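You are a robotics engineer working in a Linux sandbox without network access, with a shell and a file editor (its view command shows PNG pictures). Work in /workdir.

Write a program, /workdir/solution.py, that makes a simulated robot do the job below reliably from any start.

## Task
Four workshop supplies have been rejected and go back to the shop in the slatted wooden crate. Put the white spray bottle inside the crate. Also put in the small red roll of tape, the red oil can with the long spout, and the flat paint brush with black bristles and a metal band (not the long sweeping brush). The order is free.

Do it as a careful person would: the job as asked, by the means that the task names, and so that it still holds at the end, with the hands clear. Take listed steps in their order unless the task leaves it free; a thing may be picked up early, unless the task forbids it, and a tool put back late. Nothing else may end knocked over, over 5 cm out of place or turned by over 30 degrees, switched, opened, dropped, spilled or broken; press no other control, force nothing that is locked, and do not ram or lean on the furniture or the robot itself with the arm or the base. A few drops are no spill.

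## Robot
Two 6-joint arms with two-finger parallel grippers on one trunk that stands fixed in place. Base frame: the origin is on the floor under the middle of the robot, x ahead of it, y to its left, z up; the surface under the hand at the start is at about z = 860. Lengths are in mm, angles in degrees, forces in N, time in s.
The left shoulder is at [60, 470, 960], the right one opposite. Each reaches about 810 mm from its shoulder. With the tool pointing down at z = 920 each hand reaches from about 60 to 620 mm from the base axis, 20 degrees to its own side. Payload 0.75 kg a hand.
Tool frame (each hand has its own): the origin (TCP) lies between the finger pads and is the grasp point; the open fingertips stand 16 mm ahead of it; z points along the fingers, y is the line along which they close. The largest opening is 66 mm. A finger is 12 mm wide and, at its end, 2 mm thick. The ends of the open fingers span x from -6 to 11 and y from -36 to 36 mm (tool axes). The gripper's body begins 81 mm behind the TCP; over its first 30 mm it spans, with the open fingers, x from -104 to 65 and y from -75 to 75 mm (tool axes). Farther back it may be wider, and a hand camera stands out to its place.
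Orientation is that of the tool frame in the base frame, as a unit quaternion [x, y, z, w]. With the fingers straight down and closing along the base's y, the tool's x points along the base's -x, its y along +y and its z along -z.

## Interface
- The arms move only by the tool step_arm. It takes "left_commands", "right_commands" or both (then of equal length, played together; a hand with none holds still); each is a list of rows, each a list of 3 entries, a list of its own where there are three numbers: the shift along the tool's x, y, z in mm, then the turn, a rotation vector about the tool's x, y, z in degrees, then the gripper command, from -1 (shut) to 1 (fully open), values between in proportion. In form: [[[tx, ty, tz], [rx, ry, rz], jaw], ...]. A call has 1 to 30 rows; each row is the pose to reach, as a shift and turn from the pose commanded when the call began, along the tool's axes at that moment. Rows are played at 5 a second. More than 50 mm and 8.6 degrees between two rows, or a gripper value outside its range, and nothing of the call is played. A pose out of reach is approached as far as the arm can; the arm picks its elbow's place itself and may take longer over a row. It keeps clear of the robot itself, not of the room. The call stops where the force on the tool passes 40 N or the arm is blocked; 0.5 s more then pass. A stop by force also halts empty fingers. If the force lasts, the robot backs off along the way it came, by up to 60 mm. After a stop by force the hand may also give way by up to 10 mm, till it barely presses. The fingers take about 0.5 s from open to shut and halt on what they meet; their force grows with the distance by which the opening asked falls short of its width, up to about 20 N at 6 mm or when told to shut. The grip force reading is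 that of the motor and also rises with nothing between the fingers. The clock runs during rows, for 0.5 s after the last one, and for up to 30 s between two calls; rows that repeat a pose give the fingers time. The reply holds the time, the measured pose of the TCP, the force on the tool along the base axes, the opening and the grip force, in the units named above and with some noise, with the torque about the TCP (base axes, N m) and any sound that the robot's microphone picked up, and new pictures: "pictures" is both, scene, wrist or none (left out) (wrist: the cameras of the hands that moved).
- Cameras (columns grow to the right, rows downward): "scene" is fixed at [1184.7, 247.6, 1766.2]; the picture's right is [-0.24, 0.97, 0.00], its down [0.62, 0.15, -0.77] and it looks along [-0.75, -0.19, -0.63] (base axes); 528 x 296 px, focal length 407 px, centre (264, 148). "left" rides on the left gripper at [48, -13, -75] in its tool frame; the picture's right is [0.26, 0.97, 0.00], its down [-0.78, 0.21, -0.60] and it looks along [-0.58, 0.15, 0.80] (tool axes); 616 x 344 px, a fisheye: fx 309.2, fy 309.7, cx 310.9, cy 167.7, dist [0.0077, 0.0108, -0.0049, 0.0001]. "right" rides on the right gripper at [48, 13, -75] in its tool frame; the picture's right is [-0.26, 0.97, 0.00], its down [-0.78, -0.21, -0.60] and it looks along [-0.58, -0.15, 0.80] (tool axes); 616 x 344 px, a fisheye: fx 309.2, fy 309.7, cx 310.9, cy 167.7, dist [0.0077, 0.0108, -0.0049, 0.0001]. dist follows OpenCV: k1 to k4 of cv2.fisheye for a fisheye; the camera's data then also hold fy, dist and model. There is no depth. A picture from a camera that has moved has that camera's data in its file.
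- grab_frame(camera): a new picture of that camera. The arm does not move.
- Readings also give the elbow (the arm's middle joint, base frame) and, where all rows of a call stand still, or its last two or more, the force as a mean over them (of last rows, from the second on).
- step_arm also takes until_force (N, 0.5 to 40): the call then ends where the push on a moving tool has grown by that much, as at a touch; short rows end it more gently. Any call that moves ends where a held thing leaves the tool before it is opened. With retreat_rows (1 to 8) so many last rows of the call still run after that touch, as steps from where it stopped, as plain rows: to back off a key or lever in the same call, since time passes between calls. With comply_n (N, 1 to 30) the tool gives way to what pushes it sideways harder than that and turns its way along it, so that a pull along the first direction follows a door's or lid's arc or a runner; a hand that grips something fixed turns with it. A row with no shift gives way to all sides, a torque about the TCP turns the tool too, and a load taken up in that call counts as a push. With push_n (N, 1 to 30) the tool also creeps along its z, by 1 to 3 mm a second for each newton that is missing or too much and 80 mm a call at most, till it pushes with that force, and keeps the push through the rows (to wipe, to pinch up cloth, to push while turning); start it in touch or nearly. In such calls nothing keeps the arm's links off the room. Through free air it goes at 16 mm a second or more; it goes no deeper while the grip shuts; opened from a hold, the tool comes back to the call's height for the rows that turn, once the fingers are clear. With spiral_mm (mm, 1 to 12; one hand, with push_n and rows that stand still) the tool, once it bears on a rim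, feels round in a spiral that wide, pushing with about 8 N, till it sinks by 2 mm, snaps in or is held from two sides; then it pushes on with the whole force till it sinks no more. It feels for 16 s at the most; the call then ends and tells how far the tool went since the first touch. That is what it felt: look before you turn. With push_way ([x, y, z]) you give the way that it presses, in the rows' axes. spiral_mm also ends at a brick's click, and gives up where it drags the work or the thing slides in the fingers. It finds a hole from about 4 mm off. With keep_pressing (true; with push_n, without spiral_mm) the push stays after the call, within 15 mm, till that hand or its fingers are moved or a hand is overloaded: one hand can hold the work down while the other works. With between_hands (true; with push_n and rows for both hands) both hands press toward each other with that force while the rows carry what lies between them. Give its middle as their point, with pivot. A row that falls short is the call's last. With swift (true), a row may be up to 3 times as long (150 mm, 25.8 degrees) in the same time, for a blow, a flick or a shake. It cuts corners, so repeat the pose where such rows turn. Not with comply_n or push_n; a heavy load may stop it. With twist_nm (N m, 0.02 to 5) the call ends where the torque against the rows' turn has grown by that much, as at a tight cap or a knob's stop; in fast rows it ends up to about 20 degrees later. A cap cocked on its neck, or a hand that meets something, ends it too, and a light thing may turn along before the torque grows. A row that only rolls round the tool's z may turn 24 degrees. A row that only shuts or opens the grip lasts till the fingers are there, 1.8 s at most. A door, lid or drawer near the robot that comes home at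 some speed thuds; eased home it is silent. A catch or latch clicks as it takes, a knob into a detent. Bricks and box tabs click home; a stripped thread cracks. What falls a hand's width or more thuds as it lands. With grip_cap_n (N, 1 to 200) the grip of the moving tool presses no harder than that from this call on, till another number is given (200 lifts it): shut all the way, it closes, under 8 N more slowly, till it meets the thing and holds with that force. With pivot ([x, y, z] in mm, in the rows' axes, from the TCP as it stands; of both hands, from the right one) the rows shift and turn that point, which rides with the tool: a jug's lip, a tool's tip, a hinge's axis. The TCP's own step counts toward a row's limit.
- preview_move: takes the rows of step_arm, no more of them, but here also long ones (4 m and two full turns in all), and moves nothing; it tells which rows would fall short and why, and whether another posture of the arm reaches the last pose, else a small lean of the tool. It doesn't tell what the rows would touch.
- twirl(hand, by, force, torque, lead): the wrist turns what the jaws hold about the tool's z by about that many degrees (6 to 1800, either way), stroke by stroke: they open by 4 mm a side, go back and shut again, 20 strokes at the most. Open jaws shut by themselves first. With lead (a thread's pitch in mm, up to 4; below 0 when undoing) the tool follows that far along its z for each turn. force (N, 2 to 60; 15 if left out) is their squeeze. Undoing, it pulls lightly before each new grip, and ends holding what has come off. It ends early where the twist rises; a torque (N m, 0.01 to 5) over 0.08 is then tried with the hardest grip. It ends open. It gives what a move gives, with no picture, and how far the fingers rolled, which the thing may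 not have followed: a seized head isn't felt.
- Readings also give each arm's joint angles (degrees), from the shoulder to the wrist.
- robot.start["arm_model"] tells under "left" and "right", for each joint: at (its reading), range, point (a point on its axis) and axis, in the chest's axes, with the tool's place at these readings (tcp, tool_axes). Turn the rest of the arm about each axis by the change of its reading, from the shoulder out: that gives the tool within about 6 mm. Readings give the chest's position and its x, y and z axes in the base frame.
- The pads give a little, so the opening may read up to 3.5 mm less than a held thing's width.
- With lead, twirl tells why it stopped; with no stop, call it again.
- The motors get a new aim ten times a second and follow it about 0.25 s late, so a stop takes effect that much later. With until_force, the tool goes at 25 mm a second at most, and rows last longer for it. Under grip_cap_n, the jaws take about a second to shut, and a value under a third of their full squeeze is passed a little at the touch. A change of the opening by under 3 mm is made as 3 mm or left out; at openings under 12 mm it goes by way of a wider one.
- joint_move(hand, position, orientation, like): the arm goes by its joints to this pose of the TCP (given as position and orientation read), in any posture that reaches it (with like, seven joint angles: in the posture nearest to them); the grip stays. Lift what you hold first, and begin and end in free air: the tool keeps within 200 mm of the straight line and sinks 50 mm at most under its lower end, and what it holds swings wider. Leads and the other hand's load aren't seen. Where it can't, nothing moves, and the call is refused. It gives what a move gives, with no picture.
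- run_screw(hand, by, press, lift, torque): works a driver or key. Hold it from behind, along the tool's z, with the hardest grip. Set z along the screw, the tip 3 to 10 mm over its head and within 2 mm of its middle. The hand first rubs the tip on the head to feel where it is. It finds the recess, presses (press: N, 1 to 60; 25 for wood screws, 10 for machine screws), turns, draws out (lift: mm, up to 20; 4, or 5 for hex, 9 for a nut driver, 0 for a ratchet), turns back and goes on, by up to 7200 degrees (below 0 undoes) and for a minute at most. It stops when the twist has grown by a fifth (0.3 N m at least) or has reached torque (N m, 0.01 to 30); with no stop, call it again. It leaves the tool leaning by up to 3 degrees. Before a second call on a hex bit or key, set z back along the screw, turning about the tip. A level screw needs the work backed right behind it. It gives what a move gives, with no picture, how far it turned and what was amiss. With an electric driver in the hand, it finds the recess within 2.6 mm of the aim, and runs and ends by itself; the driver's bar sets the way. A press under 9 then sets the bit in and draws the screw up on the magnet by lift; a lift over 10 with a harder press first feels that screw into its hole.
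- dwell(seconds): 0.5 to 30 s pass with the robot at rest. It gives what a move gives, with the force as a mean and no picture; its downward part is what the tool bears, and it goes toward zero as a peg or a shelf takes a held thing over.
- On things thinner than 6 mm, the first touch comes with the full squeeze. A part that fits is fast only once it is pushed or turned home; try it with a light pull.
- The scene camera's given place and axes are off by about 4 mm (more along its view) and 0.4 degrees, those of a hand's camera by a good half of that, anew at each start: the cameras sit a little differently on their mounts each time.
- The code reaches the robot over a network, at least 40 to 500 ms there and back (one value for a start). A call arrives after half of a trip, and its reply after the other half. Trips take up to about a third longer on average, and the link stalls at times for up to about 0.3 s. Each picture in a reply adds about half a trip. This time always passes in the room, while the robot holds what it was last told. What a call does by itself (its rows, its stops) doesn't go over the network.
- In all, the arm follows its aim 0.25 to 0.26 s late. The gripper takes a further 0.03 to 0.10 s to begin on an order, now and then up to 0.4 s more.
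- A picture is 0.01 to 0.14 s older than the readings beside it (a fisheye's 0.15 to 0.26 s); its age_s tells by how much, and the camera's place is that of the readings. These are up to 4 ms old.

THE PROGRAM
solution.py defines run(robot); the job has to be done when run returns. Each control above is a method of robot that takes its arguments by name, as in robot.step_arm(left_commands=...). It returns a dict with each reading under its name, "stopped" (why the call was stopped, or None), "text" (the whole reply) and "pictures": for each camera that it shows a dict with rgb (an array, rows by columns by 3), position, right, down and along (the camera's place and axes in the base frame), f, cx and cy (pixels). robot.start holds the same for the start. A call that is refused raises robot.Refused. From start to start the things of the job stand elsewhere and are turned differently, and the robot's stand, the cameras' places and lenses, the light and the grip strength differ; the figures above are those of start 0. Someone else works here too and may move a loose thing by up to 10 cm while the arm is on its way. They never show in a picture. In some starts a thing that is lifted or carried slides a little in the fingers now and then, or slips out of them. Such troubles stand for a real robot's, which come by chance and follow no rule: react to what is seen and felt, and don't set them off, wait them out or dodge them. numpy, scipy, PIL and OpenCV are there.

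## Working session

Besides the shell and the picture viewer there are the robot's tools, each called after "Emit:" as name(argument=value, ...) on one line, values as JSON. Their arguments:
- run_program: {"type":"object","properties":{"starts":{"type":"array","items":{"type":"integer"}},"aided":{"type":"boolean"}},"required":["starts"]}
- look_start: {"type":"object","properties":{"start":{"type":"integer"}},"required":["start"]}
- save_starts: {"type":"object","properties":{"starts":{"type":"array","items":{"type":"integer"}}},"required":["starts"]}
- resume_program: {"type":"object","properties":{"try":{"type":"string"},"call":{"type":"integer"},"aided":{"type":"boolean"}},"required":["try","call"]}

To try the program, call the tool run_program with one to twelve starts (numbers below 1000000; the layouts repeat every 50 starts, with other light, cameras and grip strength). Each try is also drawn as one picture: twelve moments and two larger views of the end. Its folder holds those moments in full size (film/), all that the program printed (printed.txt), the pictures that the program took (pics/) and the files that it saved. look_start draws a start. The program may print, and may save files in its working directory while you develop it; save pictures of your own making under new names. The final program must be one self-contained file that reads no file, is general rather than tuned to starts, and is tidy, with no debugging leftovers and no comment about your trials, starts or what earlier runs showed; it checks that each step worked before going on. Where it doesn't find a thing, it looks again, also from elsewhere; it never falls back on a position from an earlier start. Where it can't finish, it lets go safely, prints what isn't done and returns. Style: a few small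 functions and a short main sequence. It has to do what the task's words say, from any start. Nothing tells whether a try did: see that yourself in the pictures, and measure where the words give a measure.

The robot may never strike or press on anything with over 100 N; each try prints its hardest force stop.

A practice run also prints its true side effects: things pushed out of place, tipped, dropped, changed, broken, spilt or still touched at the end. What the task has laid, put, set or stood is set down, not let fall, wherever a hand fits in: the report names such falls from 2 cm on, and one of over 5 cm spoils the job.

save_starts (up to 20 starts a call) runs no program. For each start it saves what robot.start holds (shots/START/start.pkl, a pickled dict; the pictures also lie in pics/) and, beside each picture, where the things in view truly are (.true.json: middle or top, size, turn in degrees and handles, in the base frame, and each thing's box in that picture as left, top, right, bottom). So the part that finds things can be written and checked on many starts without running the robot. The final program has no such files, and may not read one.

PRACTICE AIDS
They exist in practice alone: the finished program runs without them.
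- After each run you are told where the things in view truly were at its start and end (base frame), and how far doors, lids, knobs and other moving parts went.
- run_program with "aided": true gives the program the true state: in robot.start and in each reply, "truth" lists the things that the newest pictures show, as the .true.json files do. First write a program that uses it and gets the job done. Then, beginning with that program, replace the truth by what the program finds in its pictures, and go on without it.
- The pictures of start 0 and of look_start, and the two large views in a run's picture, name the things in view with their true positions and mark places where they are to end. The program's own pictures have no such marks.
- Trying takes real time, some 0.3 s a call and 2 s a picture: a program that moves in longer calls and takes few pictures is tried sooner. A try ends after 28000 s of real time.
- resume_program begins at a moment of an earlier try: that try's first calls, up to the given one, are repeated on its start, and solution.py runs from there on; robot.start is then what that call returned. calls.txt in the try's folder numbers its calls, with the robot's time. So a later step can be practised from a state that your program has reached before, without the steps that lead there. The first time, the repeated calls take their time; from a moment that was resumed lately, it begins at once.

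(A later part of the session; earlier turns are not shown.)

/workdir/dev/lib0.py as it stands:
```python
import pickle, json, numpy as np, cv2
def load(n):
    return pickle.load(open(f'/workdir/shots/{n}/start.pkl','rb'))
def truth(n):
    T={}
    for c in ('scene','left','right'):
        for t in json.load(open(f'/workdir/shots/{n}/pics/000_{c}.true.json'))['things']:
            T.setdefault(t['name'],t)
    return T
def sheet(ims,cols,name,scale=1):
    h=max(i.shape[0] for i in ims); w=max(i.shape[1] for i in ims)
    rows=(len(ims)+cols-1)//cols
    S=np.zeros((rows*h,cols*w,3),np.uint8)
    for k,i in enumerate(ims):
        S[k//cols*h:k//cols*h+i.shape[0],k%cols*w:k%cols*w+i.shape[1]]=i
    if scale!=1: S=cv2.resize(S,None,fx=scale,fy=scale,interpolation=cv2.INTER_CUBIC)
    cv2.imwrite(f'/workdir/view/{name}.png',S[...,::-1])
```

View /workdir/runs/003_start0/film.png

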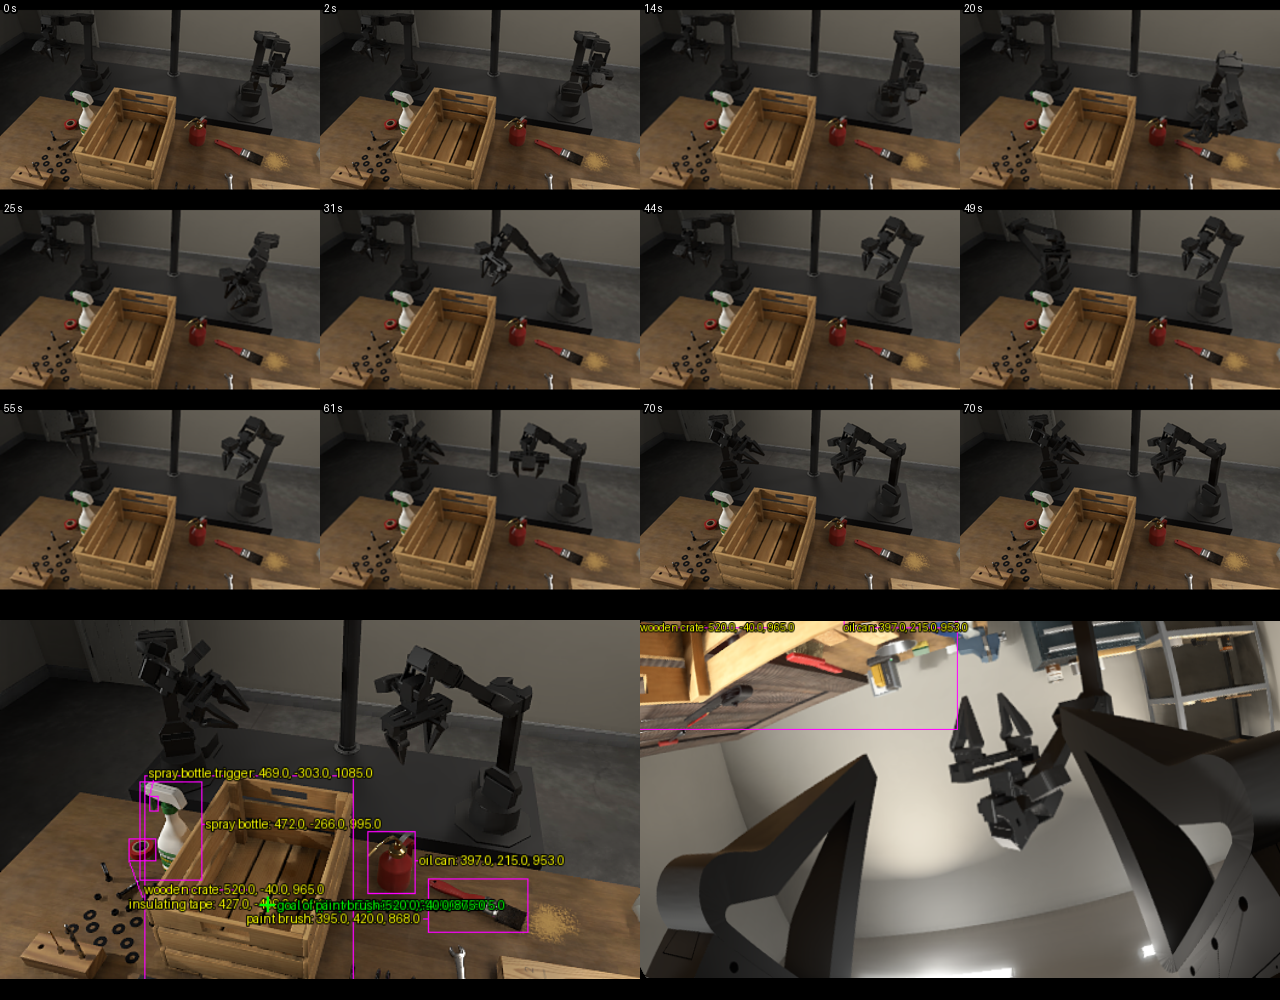

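```bash
cd /workdir; python3 -c "
import sys; sys.path.insert(0,'dev')
from lib0 import *
L=pickle.load(open('runs/003_start0/log.pkl','rb'))
ims=[]
for e in L:
    if 'state' in e:
        for c,p in e['r']['pictures'].items():
            i=p['rgb'].copy(); cv2.putText(i,e['tag'],(5,335),0,.7,(255,255,0),2); ims.append(i)
sheet(ims[:12],3,'a'); sheet(ims[12:],3,'b')
"
```

```text
(no output)
```

View /workdir/view/a.png

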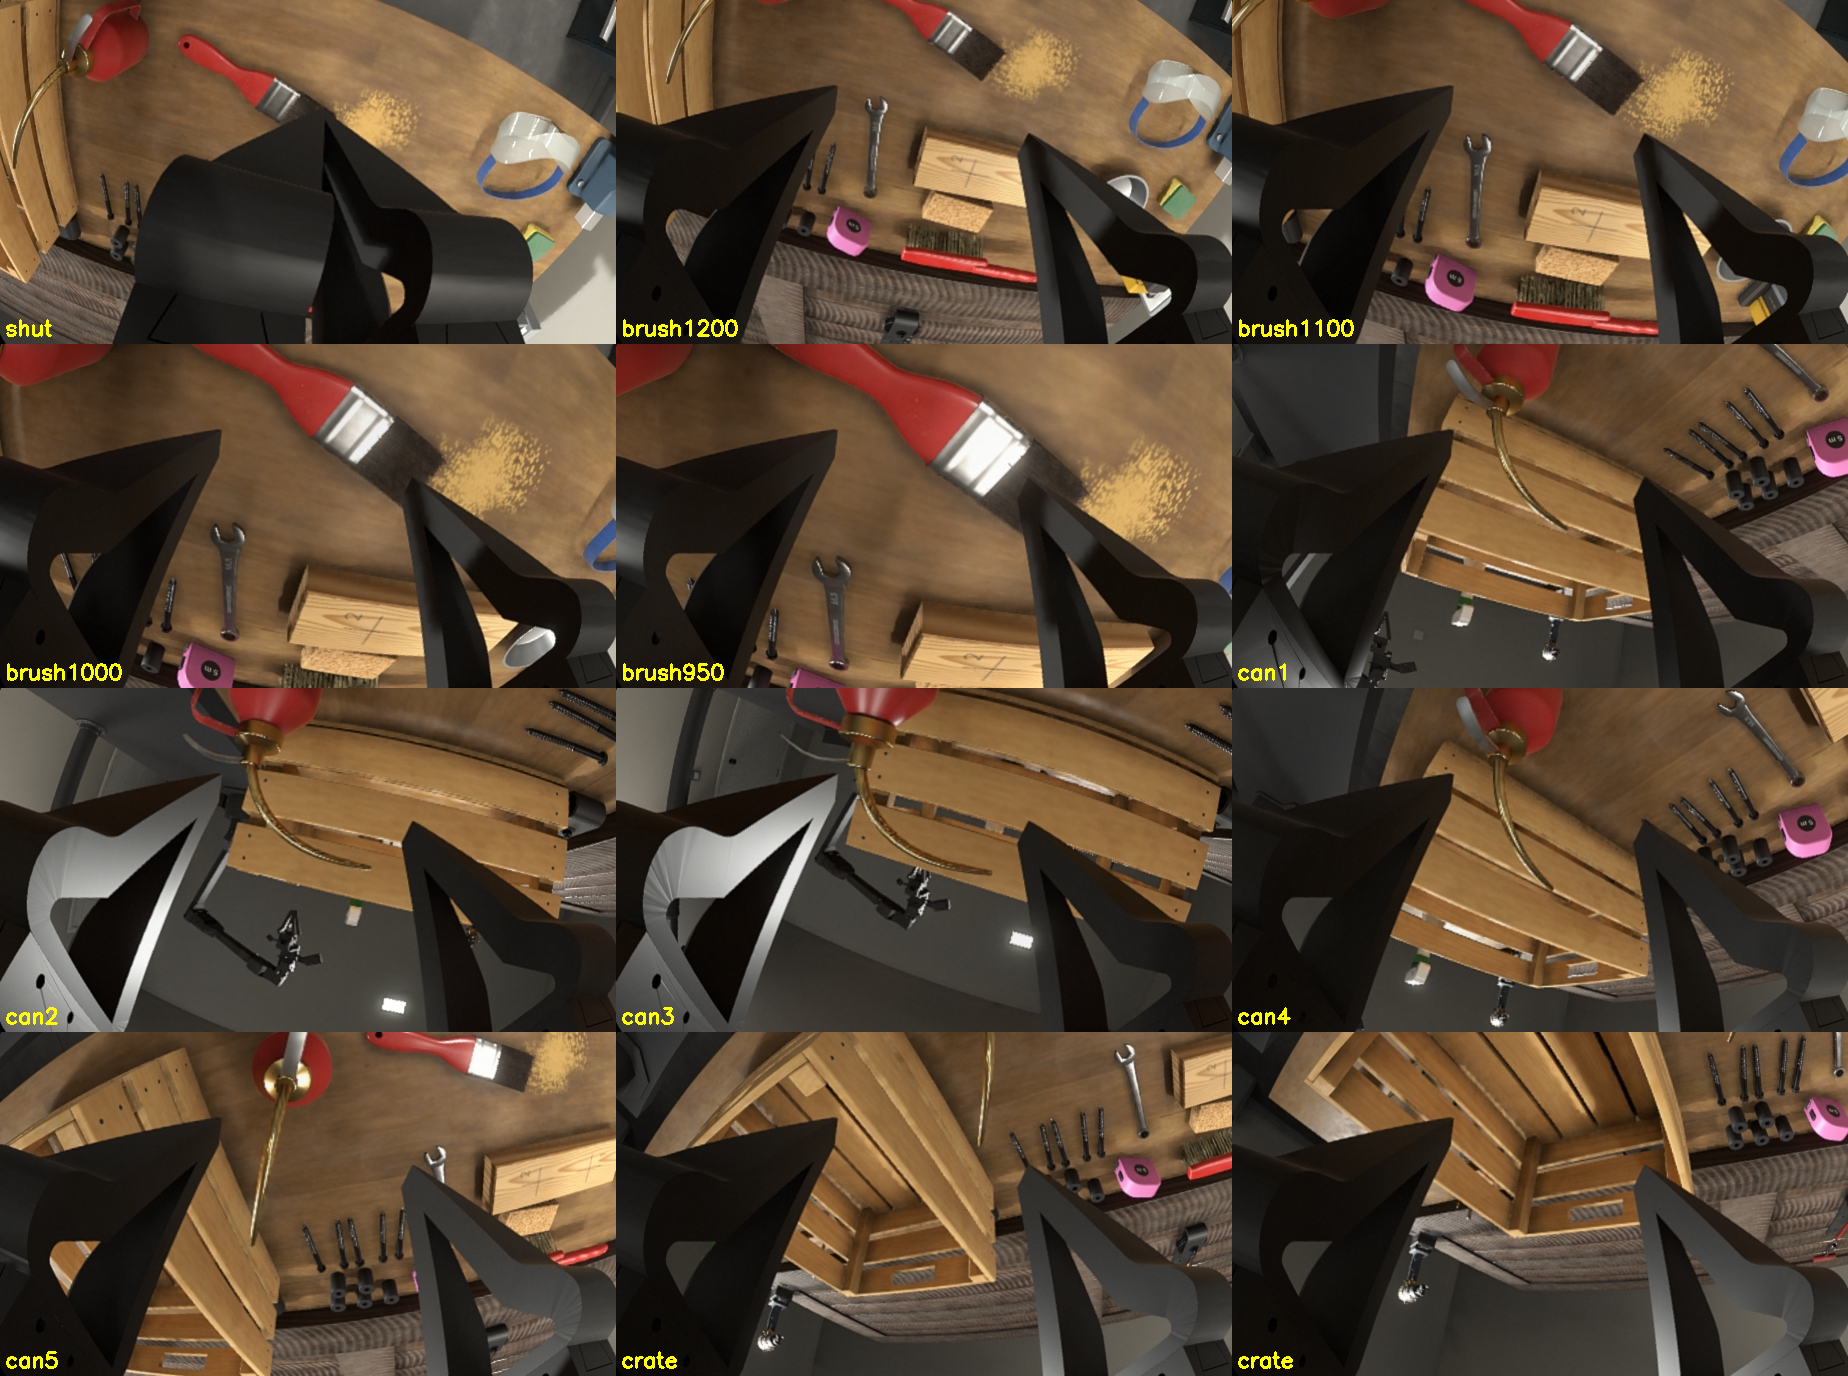

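View /workdir/view/b.png

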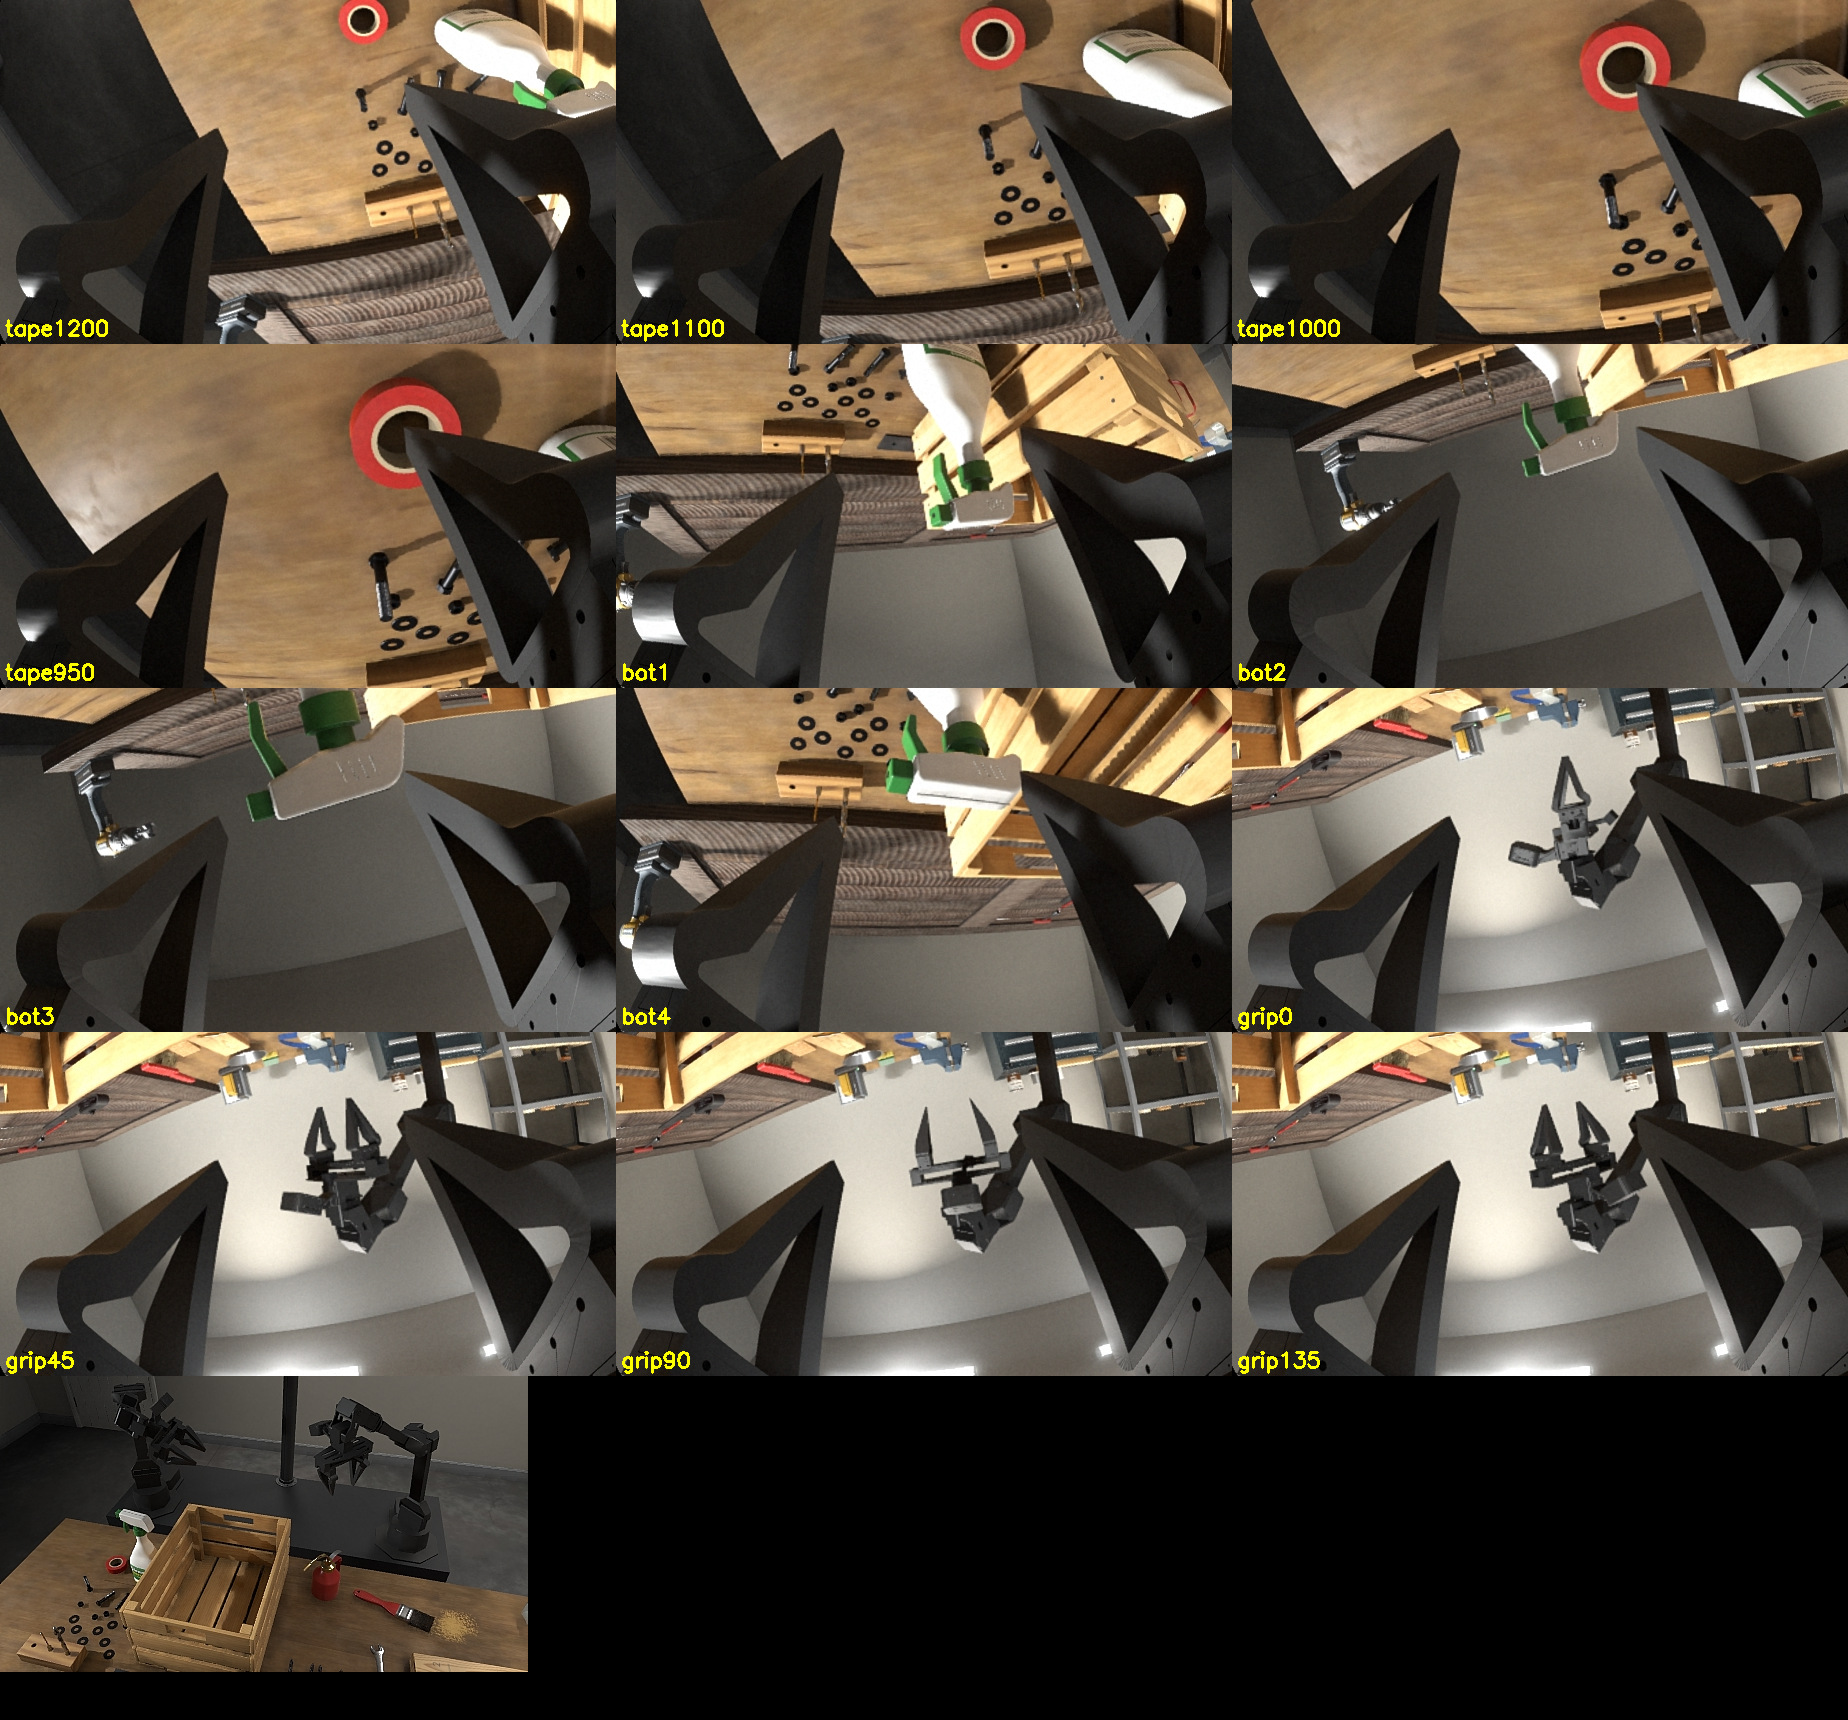

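```bash
cd /workdir; cat >> dev/lib0.py <<'E'
from scipy.spatial.transform import Rotation as Rot
np.set_printoptions(precision=1, suppress=True, linewidth=200)
def axes(p): return np.array([p['right'],p['down'],p['along']],float)
def proj(p,X):
    c=(np.asarray(X,float)-p['position'])@axes(p).T
    if 'dist' in p:
        r=np.hypot(c[...,0],c[...,1]); th=np.arctan2(r,c[...,2]); k=p['dist']
        td=th*(1+k[0]*th**2+k[1]*th**4+k[2]*th**6+k[3]*th**8); s=td/np.maximum(r,1e-9)
        return np.stack([p['cx']+p['f']*s*c[...,0],p['cy']+p['fy']*s*c[...,1]],-1)
    return np.stack([p['cx']+p['f']*c[...,0]/c[...,2],p['cy']+p['f']*c[...,1]/c[...,2]],-1)
def rays(p,uv):
    uv=np.asarray(uv,float)
    x=(uv[...,0]-p['cx'])/p['f']; y=(uv[...,1]-p['cy'])/p.get('fy',p['f'])
    if 'dist' in p:
        td=np.hypot(x,y); th=td.copy(); k=p['dist']
        for _ in range(6): th=td/(1+k[0]*th**2+k[1]*th**4+k[2]*th**6+k[3]*th**8)
        s=np.sin(th)/np.maximum(td,1e-9); d=np.stack([x*s,y*s,np.cos(th)],-1)
    else:
        d=np.stack([x,y,np.ones_like(x)],-1); d/=np.linalg.norm(d,axis=-1,keepdims=True)
    return d@axes(p)
def onz(p,uv,z):
    d=rays(p,uv); return p['position']+d*((z-p['position'][2])/d[...,2])[...,None]
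def rz(a): return Rot.from_euler('z',a,degrees=True).as_matrix()
def box_edges(t,n=30):
    c=np.array(t['centre']); s=np.array(t['size'])/2; E=[]
    for a in range(3):
        for i in (-1,1):
            for j in (-1,1):
                v=np.zeros((n,3)); v[:,a]=np.linspace(-1,1,n); v[:,(a+1)%3]=i; v[:,(a+2)%3]=j
                E.append(c+(v*s)@rz(t['yaw']).T)
    return E
def draw(im,p,E,col=(0,255,0),sc=1):
    for e in E:
        ok=((e-p['position'])@p['along'])>0
        u=proj(p,e[ok])
        if len(u)>1: cv2.polylines(im,[np.int32((u*sc+(sc-1)/2)*16)],False,col,1,cv2.LINE_AA,4)
def ortho(p,z,x0,x1,y0,y1,res=1.0):
    X,Y=np.meshgrid(np.arange(x1,x0,-res),np.arange(y1,y0,-res),indexing='ij')
    u=proj(p,np.stack([X,Y,np.full_like(X,z,dtype=float)],-1)).astype(np.float32)
    return cv2.remap(p['rgb'],u[...,0],u[...,1],cv2.INTER_CUBIC)
E
python3 -c "
import sys; sys.path.insert(0,'dev')
from lib0 import *
L=pickle.load(open('runs/003_start0/log.pkl','rb'))
T=truth(0)
ims=[]
for e in L:
    if 'state' in e:
        if e['tag']=='tape1100': print(e['r']['truth'], e['r']['taken'])
        for c,p in e['r']['pictures'].items():
            i=p['rgb'].copy(); cv2.putText(i,e['tag'],(5,335),0,.7,(255,255,0),2)
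            for k in ['wooden crate','spray bottle','insulating tape','oil can','paint brush','pine test block']: draw(i,p,box_edges(T[k]))
            ims.append(i)
sheet([ims[k] for k in (0,2,4,6,9,11,12,13,15,16,19,24)],3,'a')
"
```

```text
[{'name': 'spray bottle', 'centre': [472.0, -266.0, 995.0], 'size': [111.0, 58.0, 270.0], 'yaw': 86.0, 'tilt': 0, 'foot_top_z': [860.0, 1130.0]}, {'name': 'wooden crate', 'centre': [520.0, -40.0, 965.0], 'size': [400.0, 300.0, 210.0], 'yaw': -180.0, 'tilt': 0, 'foot_top_z': [860.0, 1070.0], 'handles': [[715.0, -40.0, 1063.0], [324.0, -40.0, 1063.0]]}, {'name': 'insulating tape', 'centre': [427.0, -409.0, 869.0], 'size': [62.0, 62.0, 19.0], 'yaw': 158.0, 'tilt': 0, 'foot_top_z': [860.0, 879.0]}, {'name': 'oil can', 'centre': [397.0, 215.0, 953.0], 'size': [186.0, 78.0, 186.0], 'yaw': 153.0, 'tilt': 0, 'foot_top_z': [860.0, 1046.0], 'handles': [[316.0, 256.0, 920.0]]}, {'name': 'paint brush', 'centre': [395.0, 420.0, 868.0], 'size': [220.0, 51.0, 17.0], 'yaw': 71.0, 'tilt': 0, 'foot_top_z': [860.0, 877.0], 'handles': [[374.0, 359.0, 868.0]]}, {'name': 'spray bottle trigger', 'centre': [469.0, -303.0, 1085.0], 'handles': [[469.0, -310.0, 1080.0]], 'moves': 'turns', 'axis': [1.0, -0.07, 0.0], 'pivot': [469.0, -299.0, 1108.0], 'now': -0.0, 'shut_open': [0.0, 20.0]}, {'name': 'hex bolt', 'centre': [532.0, -438.0, 888.0], 'size': [17.0, 14.0, 57.0], 'yaw': -163.0, 'tilt': 0, 'foot_top_z': [860.0, 917.0]}, {'name': 'hex bolt', 'centre': [552.0, -373.0, 866.0], 'size': [17.0, 14.0, 57.0], 'yaw': -109.0, 'tilt': 93, 'foot_top_z': [854.0, 878.0]}, {'name': 'hex nut', 'centre': [588.0, -432.0, 864.0], 'size': [17.0, 14.0, 8.0], 'yaw': 180.0, 'tilt': 0, 'foot_top_z': [860.0, 868.0]}, {'name': 'hex bolt', 'centre': [553.0, -321.0, 866.0], 'size':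 [17.0, 14.0, 57.0], 'yaw': 83.0, 'tilt': 93, 'foot_top_z': [854.0, 878.0]}, {'name': 'hex nut', 'centre': [601.0, -344.0, 864.0], 'size': [17.0, 14.0, 8.0], 'yaw': -134.0, 'tilt': 0, 'foot_top_z': [860.0, 868.0]}, {'name': 'hex nut', 'centre': [618.0, -369.0, 864.0], 'size': [17.0, 14.0, 8.0], 'yaw': -157.0, 'tilt': 0, 'foot_top_z': [860.0, 868.0]}, {'name': 'flat washer', 'centre': [636.0, -422.0, 861.0], 'size': [28.0, 28.0, 2.0], 'yaw': -169.0, 'tilt': 0, 'foot_top_z': [860.0, 862.0]}, {'name': 'flat washer', 'centre': [628.0, -311.0, 861.0], 'size': [28.0, 28.0, 2.0], 'yaw': -125.0, 'tilt': 0, 'foot_top_z': [860.0, 862.0]}, {'name': 'flat washer', 'centre': [664.0, -397.0, 861.0], 'size': [28.0, 28.0, 2.0], 'yaw': -158.0, 'tilt': 0, 'foot_top_z': [860.0, 862.0]}, {'name': 'flat washer', 'centre': [654.0, -339.0, 861.0], 'size': [28.0, 28.0, 2.0], 'yaw': -136.0, 'tilt': 0, 'foot_top_z': [860.0, 862.0]}] 
```

View /workdir/view/a.png

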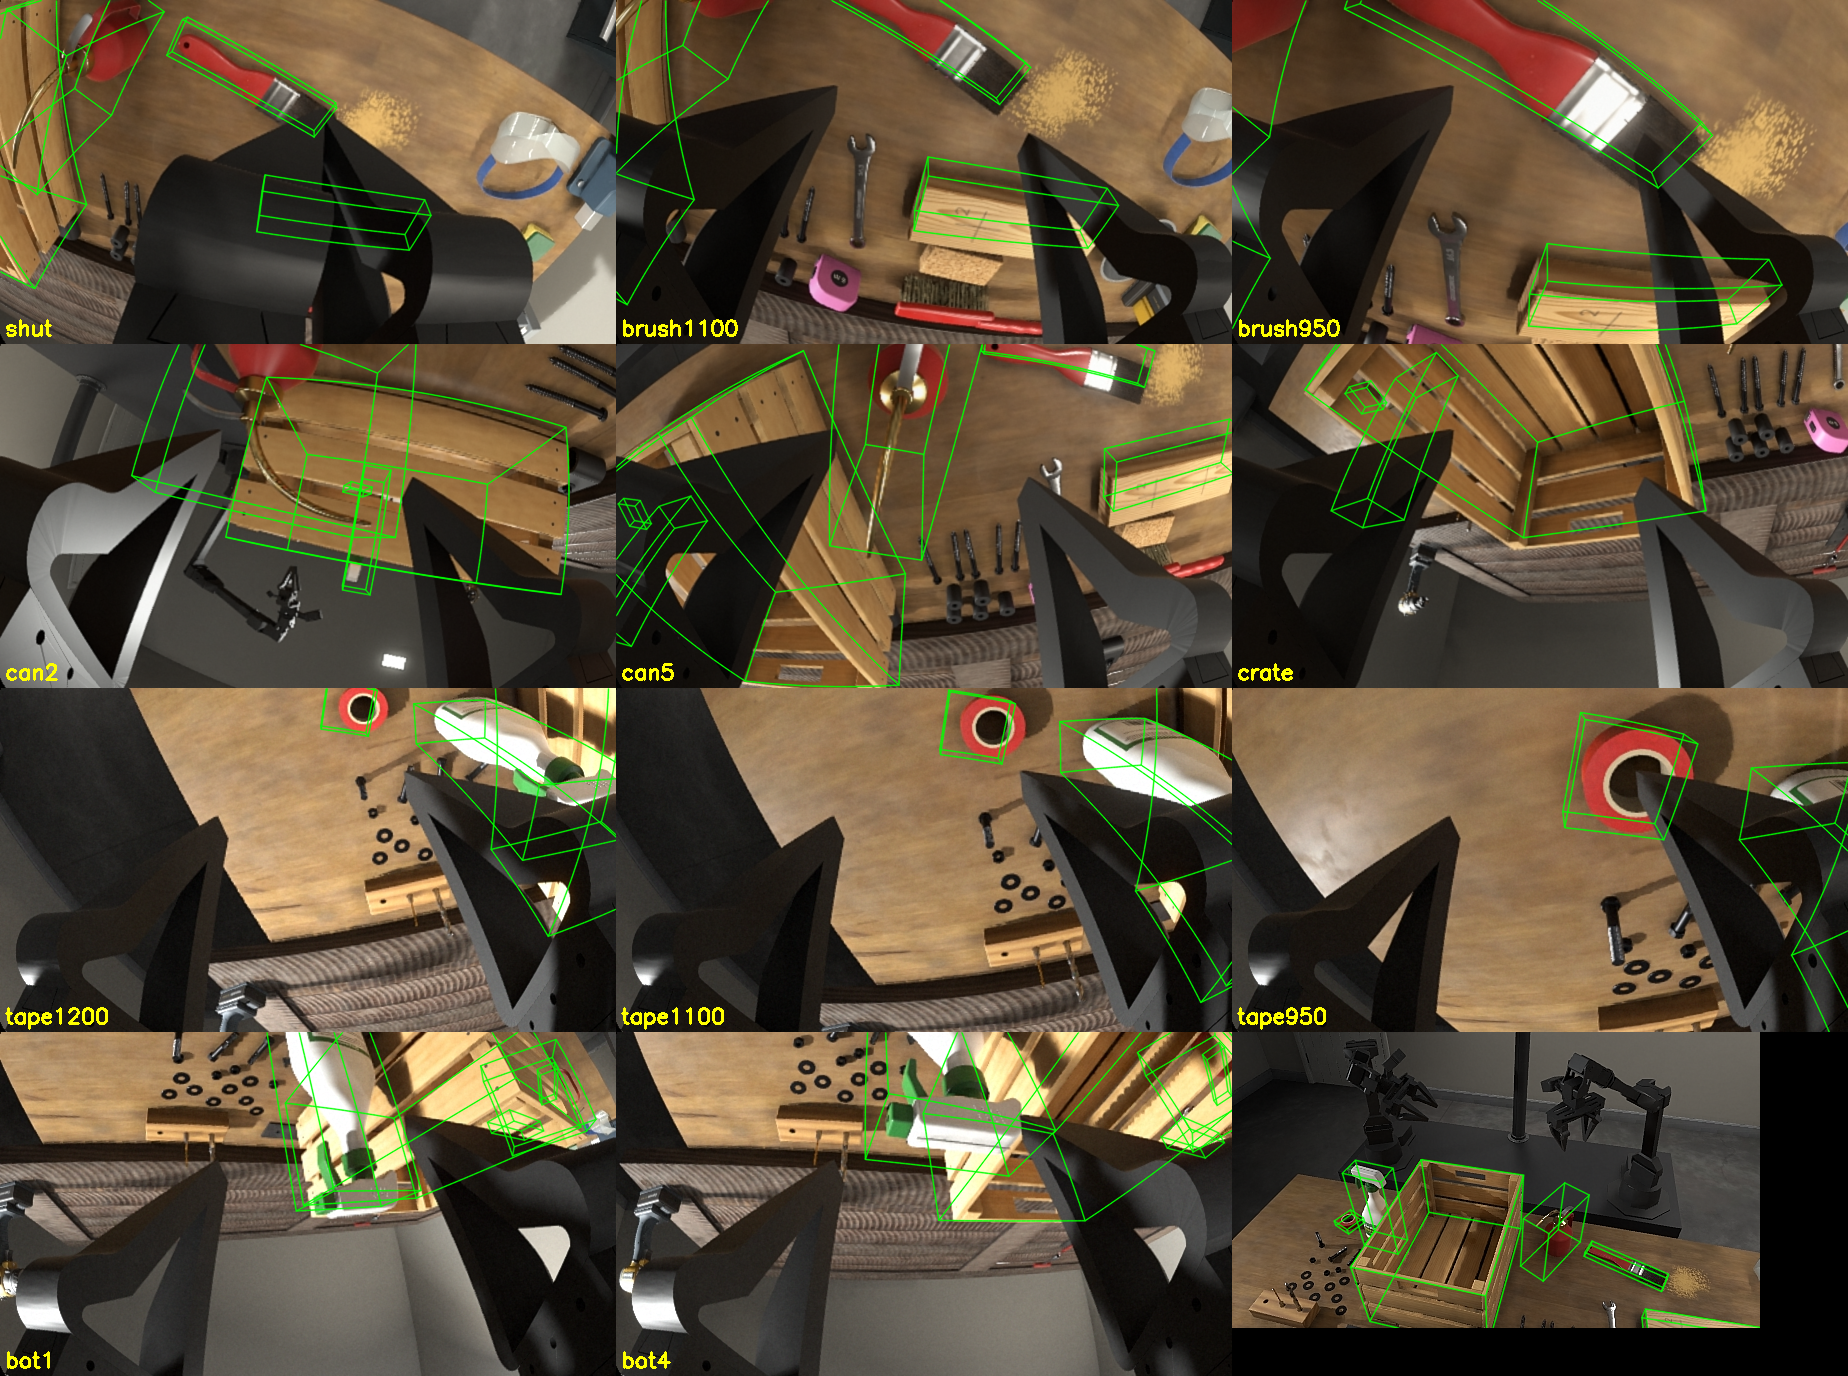

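```bash
cd /workdir; cat > dev/an1.py <<'E'
import sys; sys.path.insert(0,'/workdir/dev')
from lib0 import *
from scipy.optimize import least_squares
def adj(p,x,tcp):
    q=dict(p); R=Rot.from_rotvec(x[:3],degrees=True)
    for k in ('right','down','along'): q[k]=R.apply(p[k])
    q['position']=tcp+R.apply(p['position']-tcp)+x[3:6]
    return q
def corners(t):
    s=np.array(t['size'])/2
    v=np.array([[i,j,k] for i in(-1,1) for j in(-1,1) for k in (-1,1)])*s
    return t['centre']+v@rz(t['yaw']).T
for c in ('left','right','scene'):
  out=[]
  for n in range(40):
    s=load(n); p=s['pictures'][c]; H,W=p['rgb'].shape[:2]
    T=[t for t in json.load(open(f'/workdir/shots/{n}/pics/000_{c}.true.json'))['things'] if 'size' in t and t['tilt']<3]
    tcp=np.array(s[c+'_position']) if c!='scene' else p['position']
    def res(x):
        q=adj(p,x,tcp); r=[]
        for t in T:
            u=proj(q,corners(t)); b=np.r_[u.min(0),u.max(0)]; B=np.array(t['box'])
            ok=(B>0)&(B<[W,H,W,H])
            r+=list((b-B)[ok])
        return np.r_[r,x[3:]/30]
    f=least_squares(res,np.zeros(6),loss='soft_l1',f_scale=.5)
    out.append(f.x)
    if n<14: print(c,n,len(f.fun),f.x,'rms %.2f'%np.median(abs(f.fun)))
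  print('mean',np.mean(out,0),'sd',np.std(out,0))
E
python3 dev/an1.py
```

```text
Traceback (most recent call last):
  File "/workdir/dev/an1.py", line 26, in <module>
    f=least_squares(res,np.zeros(6),loss='soft_l1',f_scale=.5)
  File "/workdir/dev/an1.py", line 22, in res
    u=proj(q,corners(t)); b=np.r_[u.min(0),u.max(0)]; B=np.array(t['box'])
                                                                 ~^^^^^^^
KeyError: 'box'
```

```bash
cd /workdir; sed -i "s/if 'size' in t and/if 'size' in t and 'box' in t and/" dev/an1.py; python3 dev/an1.py
```

```text
left 0 20 [-15.1   3.3  -1.1  -3.3  96.2   3.1] rms 2.52
left 1 22 [-9.1  8.4  2.9 43.2 44.4 54.6] rms 2.29
left 2 24 [ -6.    0.7  -3.  -20.3  74.8  27.2] rms 2.90
left 3 21 [-9.8  3.9 -4.3  2.2 50.8 42.8] rms 1.33
left 4 22 [-7.6  3.1 -2.5 18.5 38.3 38.7] rms 1.28
left 5 20 [-10.1   2.2  -1.8   5.1  29.1  29.4] rms 0.98
left 6 24 [-10.1  17.6   1.7 108.2  82.6  88.6] rms 6.05
left 7 24 [-4.8 13.9 -1.4 70.8 56.  60.7] rms 4.46
left 8 22 [ -4.7   0.6  -0.6 -25.   24.9  38.1] rms 5.86
left 9 21 [ 0.4  7.5  0.6 13.6 -3.  33.5] rms 2.45
left 10 25 [-5.3  2.  -1.2  5.9 18.3 28.3] rms 1.31
left 11 20 [ -4.4   2.8   5.8 -16.3  30.7  80.5] rms 3.35
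left 12 21 [-6.5  4.5 -7.3 15.8 76.3 47.5] rms 3.22
left 13 21 [-10.5  -0.2  -2.8 -32.   85.   21.2] rms 2.83
mean [-8.   6.1 -2.8 19.4 60.5 52.4] sd [ 4.1  5.   3.4 31.8 39.4 34.7]
right 0 25 [ -2.9  10.5  -9.2  -1.1  21.9 123.9] rms 2.45
right 1 31 [  5.   -1.3   3.  -16.  -38.    2.5] rms 1.24
right 2 41 [-3.8  1.6  0.8 -0.2 17.  47.8] rms 1.33
right 3 15 [  2.4   9.3   2.1  43.1 -43.5  60.3] rms 1.45
right 4 28 [  1.1  -1.7   0.3 -13.4   5.1  23. ] rms 1.09
right 5 15 [ -0.7  16.8  12.   71.8 -81.8 162.9] rms 0.95
right 6 27 [  2.   -0.9   3.9 -27.8 -20.8   4.7] rms 1.35
right 7 34 [ 11.1   2.3   5.4   1.4 -55.2  14. ] rms 1.89
right 8 37 [ 1.6  8.2  1.5 31.3  5.8 50.3] rms 1.84
right 9 31 [ 1.3  9.7 -2.7 49.3 13.8 68.1] rms 1.56
right 10 31 [ -0.3   1.8  -5.1 -13.1 -18.5  35.8] rms 1.19
right 11 26 [-4.5  8.7 -0.6 36.8 20.9 43.5] rms 1.34
right 12 20 [  10.8  -11.4   -7.9 -153.3  -34.7  -25.4] rms 1.02
right 13 19 [  16.7    2.2    4.7   -5.1 -132.7    2.8] rms 1.62
mean [  3.3   6.2  -0.2  14.3 -22.9  54.2] sd [ 6.   8.1  4.5 56.  40.8 55.1]
scene 0 43 [  0.    1.7   0.2  27.9   2.7 -16.4] rms 0.93
scene 1 40 [ 0.   0.3  0.2  8.9 -3.4  7.6] rms 1.74
scene 2 44 [-0.2  0.5  0.2  5.7  0.7  6.6] rms 1.73
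scene 3 30 [  1.8  -1.3  -0.2 -13.4 -40.1  49. ] rms 1.50
scene 4 46 [  0.1   1.1   0.2  14.1   4.  -11.4] rms 1.22
scene 5 35 [-0.   0.7  0.5 12.7 14.3 -3.9] rms 1.11
scene 6 39 [ 0.   0.9  0.2 25.9 -4.4  7.1] rms 1.59
scene 7 43 [ 0.5 -0.8  0.1 -9.3  1.1 12.3] rms 1.03
scene 8 31 [ 1.3  1.  -0.9 41.1 -6.5 24.5] rms 1.32
scene 9 37 [  0.2  -2.5   0.1 -44.2  -5.9  22.5] rms 1.25
scene 10 49 [  1.3   1.6  -1.6  45.4 -36.   -1.7] rms 1.88
scene 11 47 [ 0.6  0.7 -0.3 13.7 -0.8  3.5] rms 1.31
scene 12 33 [  2.9  -0.9  -1.3  13.9 -59.5  94.1] rms 2.53
scene 13 34 [ 0.7  0.8 -0.2 26.5 -4.2 11.2] rms 1.03
mean [ 0.7  0.3 -0.1  9.2 -9.8 17.3] sd [ 1.2  1.2  0.6 18.7 21.6 28.8]
```

```bash
cd /workdir; cat >> dev/lib0.py <<'E'
def plane_view(p,o,a,b,ra,rb,res=.4,grid=10):
    A,B=np.meshgrid(np.arange(ra[0],ra[1],res),np.arange(rb[1],rb[0],-res))
    X=np.array(o)+A[...,None]*np.array(a)+B[...,None]*np.array(b)
    u=proj(p,X).astype(np.float32)
    im=cv2.remap(p['rgb'],u[...,0],u[...,1],cv2.INTER_CUBIC)
    im=(255*(im/255.)**.7).astype(np.uint8); ov=im.copy()
    for v in range(-400,401,grid):
        c=(0,255,255) if v%50==0 else (120,160,255)
        x=int((v-ra[0])/res); y=int((rb[1]-v)/res)
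        cv2.line(ov,(x,0),(x,9999),c); cv2.line(ov,(0,y),(9999,y),c)
    im=cv2.addWeighted(im,.72,ov,.28,0)
    for v in range(-400,401,50):
        cv2.putText(im,str(v),(int((v-ra[0])/res)-8,12),0,.45,(255,255,0),1); cv2.putText(im,str(v),(0,int((rb[1]-v)/res)+4),0,.45,(255,255,0),1)
    return im
E
python3 -c "
import sys; sys.path.insert(0,'dev')
from lib0 import *
L={e['tag']:e for e in pickle.load(open('runs/003_start0/log.pkl','rb')) if 'state' in e}
def side(p,t,ra,rb):
    R=rz(t['yaw']); return plane_view(p,[*t['centre'][:2],860],R[:,0],[0,0,1],ra,rb)
T=truth(0)
ims=[side(L[k]['r']['pictures']['right'],T['spray bottle'],(-80,80),(-10,290)) for k in ('bot2','bot3')]
ims+=[side(load(n)['pictures']['scene'],truth(n)['spray bottle'],(-80,80),(-10,290)) for n in (14,22)]
sheet(ims,4,'a')
ims=[side(L[k]['r']['pictures']['left'],T['oil can'],(-110,110),(-10,200)) for k in ('can2','can3','can1')]
ims+=[side(load(n)['pictures']['scene'],truth(n)['oil can'],(-110,110),(-10,200)) for n in (27,39,19)]
sheet(ims,3,'b')
"
```

```text
(no output)
```

View /workdir/view/a.png

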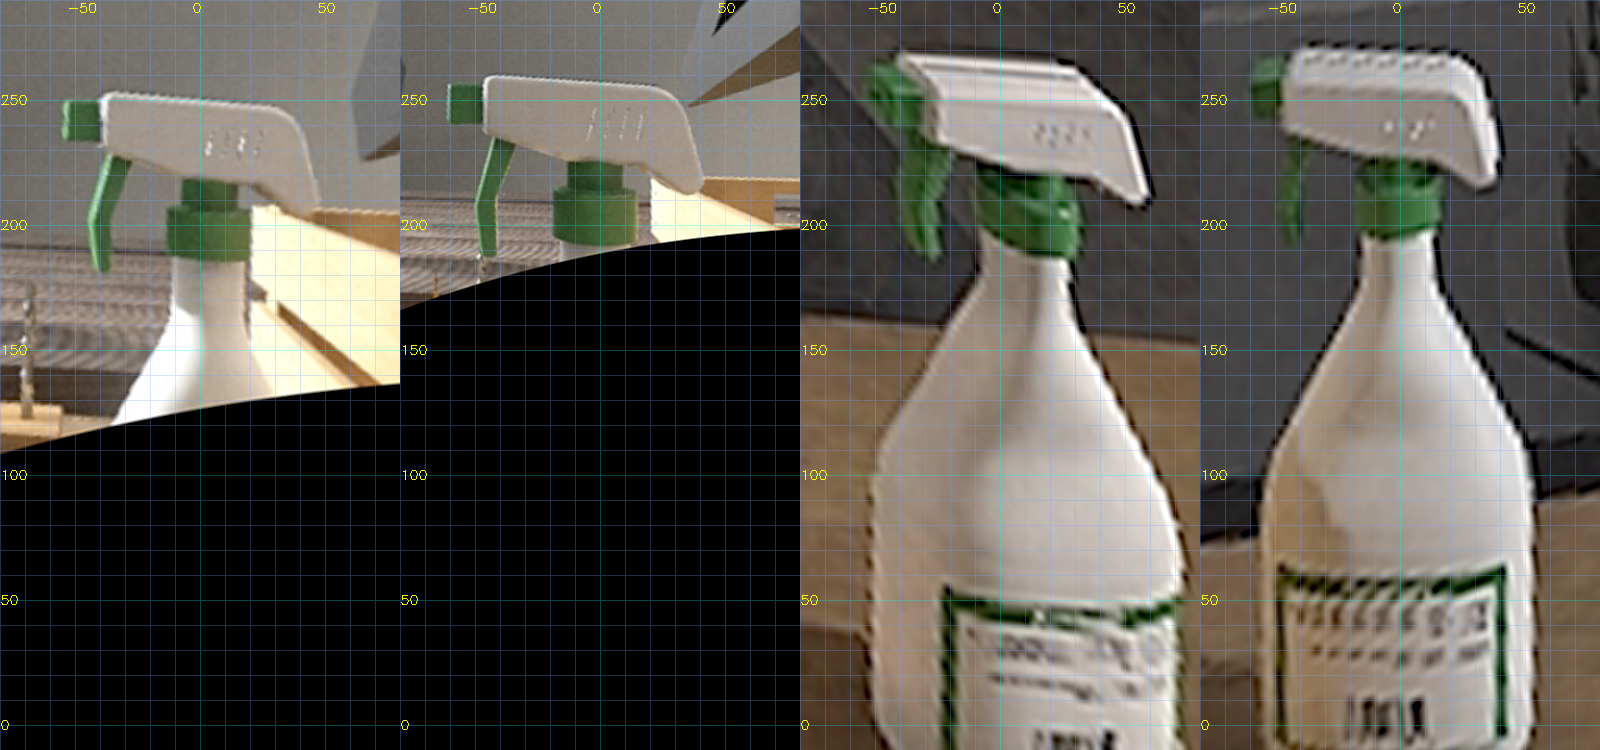

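View /workdir/view/b.png

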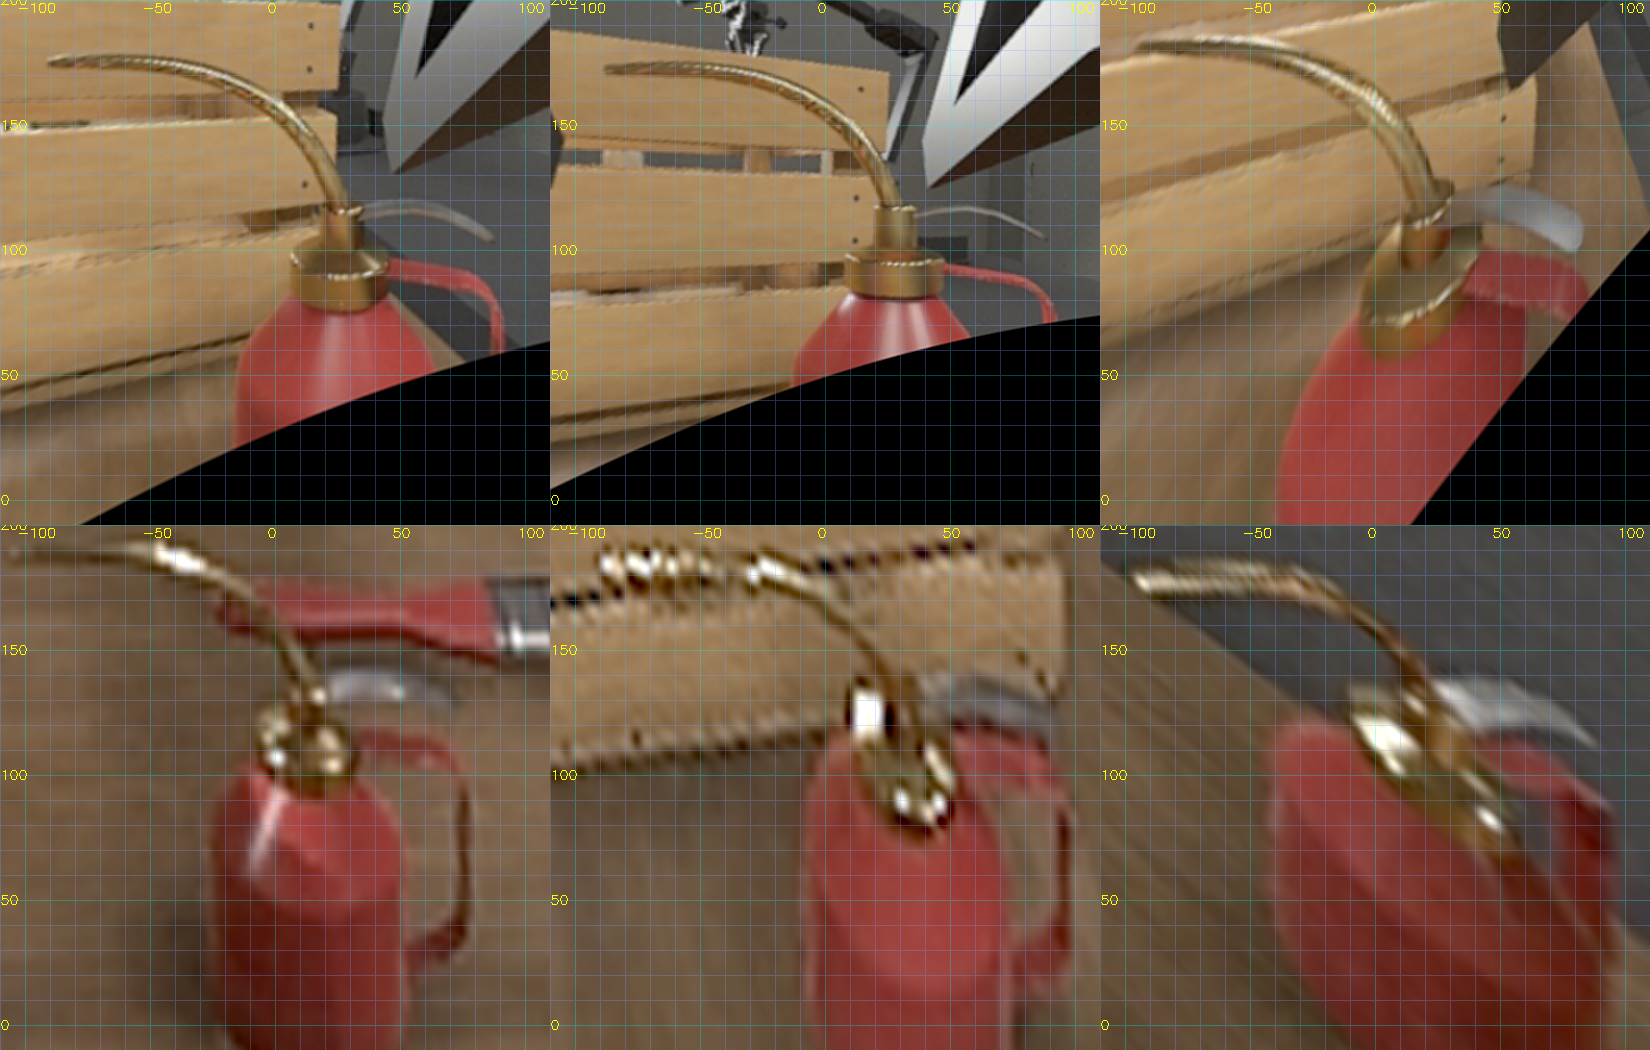

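```bash
cd /workdir; python3 -c "
import sys; sys.path.insert(0,'dev')
from lib0 import *
A=pickle.load(open('runs/003_start0/log.pkl','rb'))
L={e['tag']:e for e in A if 'state' in e}
ims=[]
for k,ax in (('grip0',0),('grip90',1)):
    st=L[k]['state']; e=[e for e in A if e['tag']==k and 'state' not in e][-1]['r']
    R=Rot.from_quat(e['left_orientation']).as_matrix()
    ims.append(plane_view(L[k]['r']['pictures']['right'],e['left_position'],R[:,ax],-R[:,2],(-140,140),(-50,290),.45))
sheet(ims,2,'a')
T=truth(0)
t=T['paint brush']; R=rz(t['yaw'])
ims=[plane_view(L[k]['r']['pictures']['left'],[*t['centre'][:2],872],R[:,0],R[:,1],(-130,130),(-60,60),.35) for k in ('shut','brush1000')]
t=T['insulating tape']
ims+=[plane_view(L[k]['r']['pictures']['right'],[*t['centre'][:2],879],[1,0,0],[0,1,0],(-130,130),(-60,60),.35) for k in ('tape1100','tape950')]
for n in (13,9):
  t=truth(n)['wooden crate']; R=rz(t['yaw'])
  ims.append(plane_view(load(n)['pictures']['scene'],[*t['centre'][:2],1070],R[:,0],R[:,1],(-220,220),(-170,170),.6))
sheet(ims,2,'b')
"
```

```text
(no output)
```

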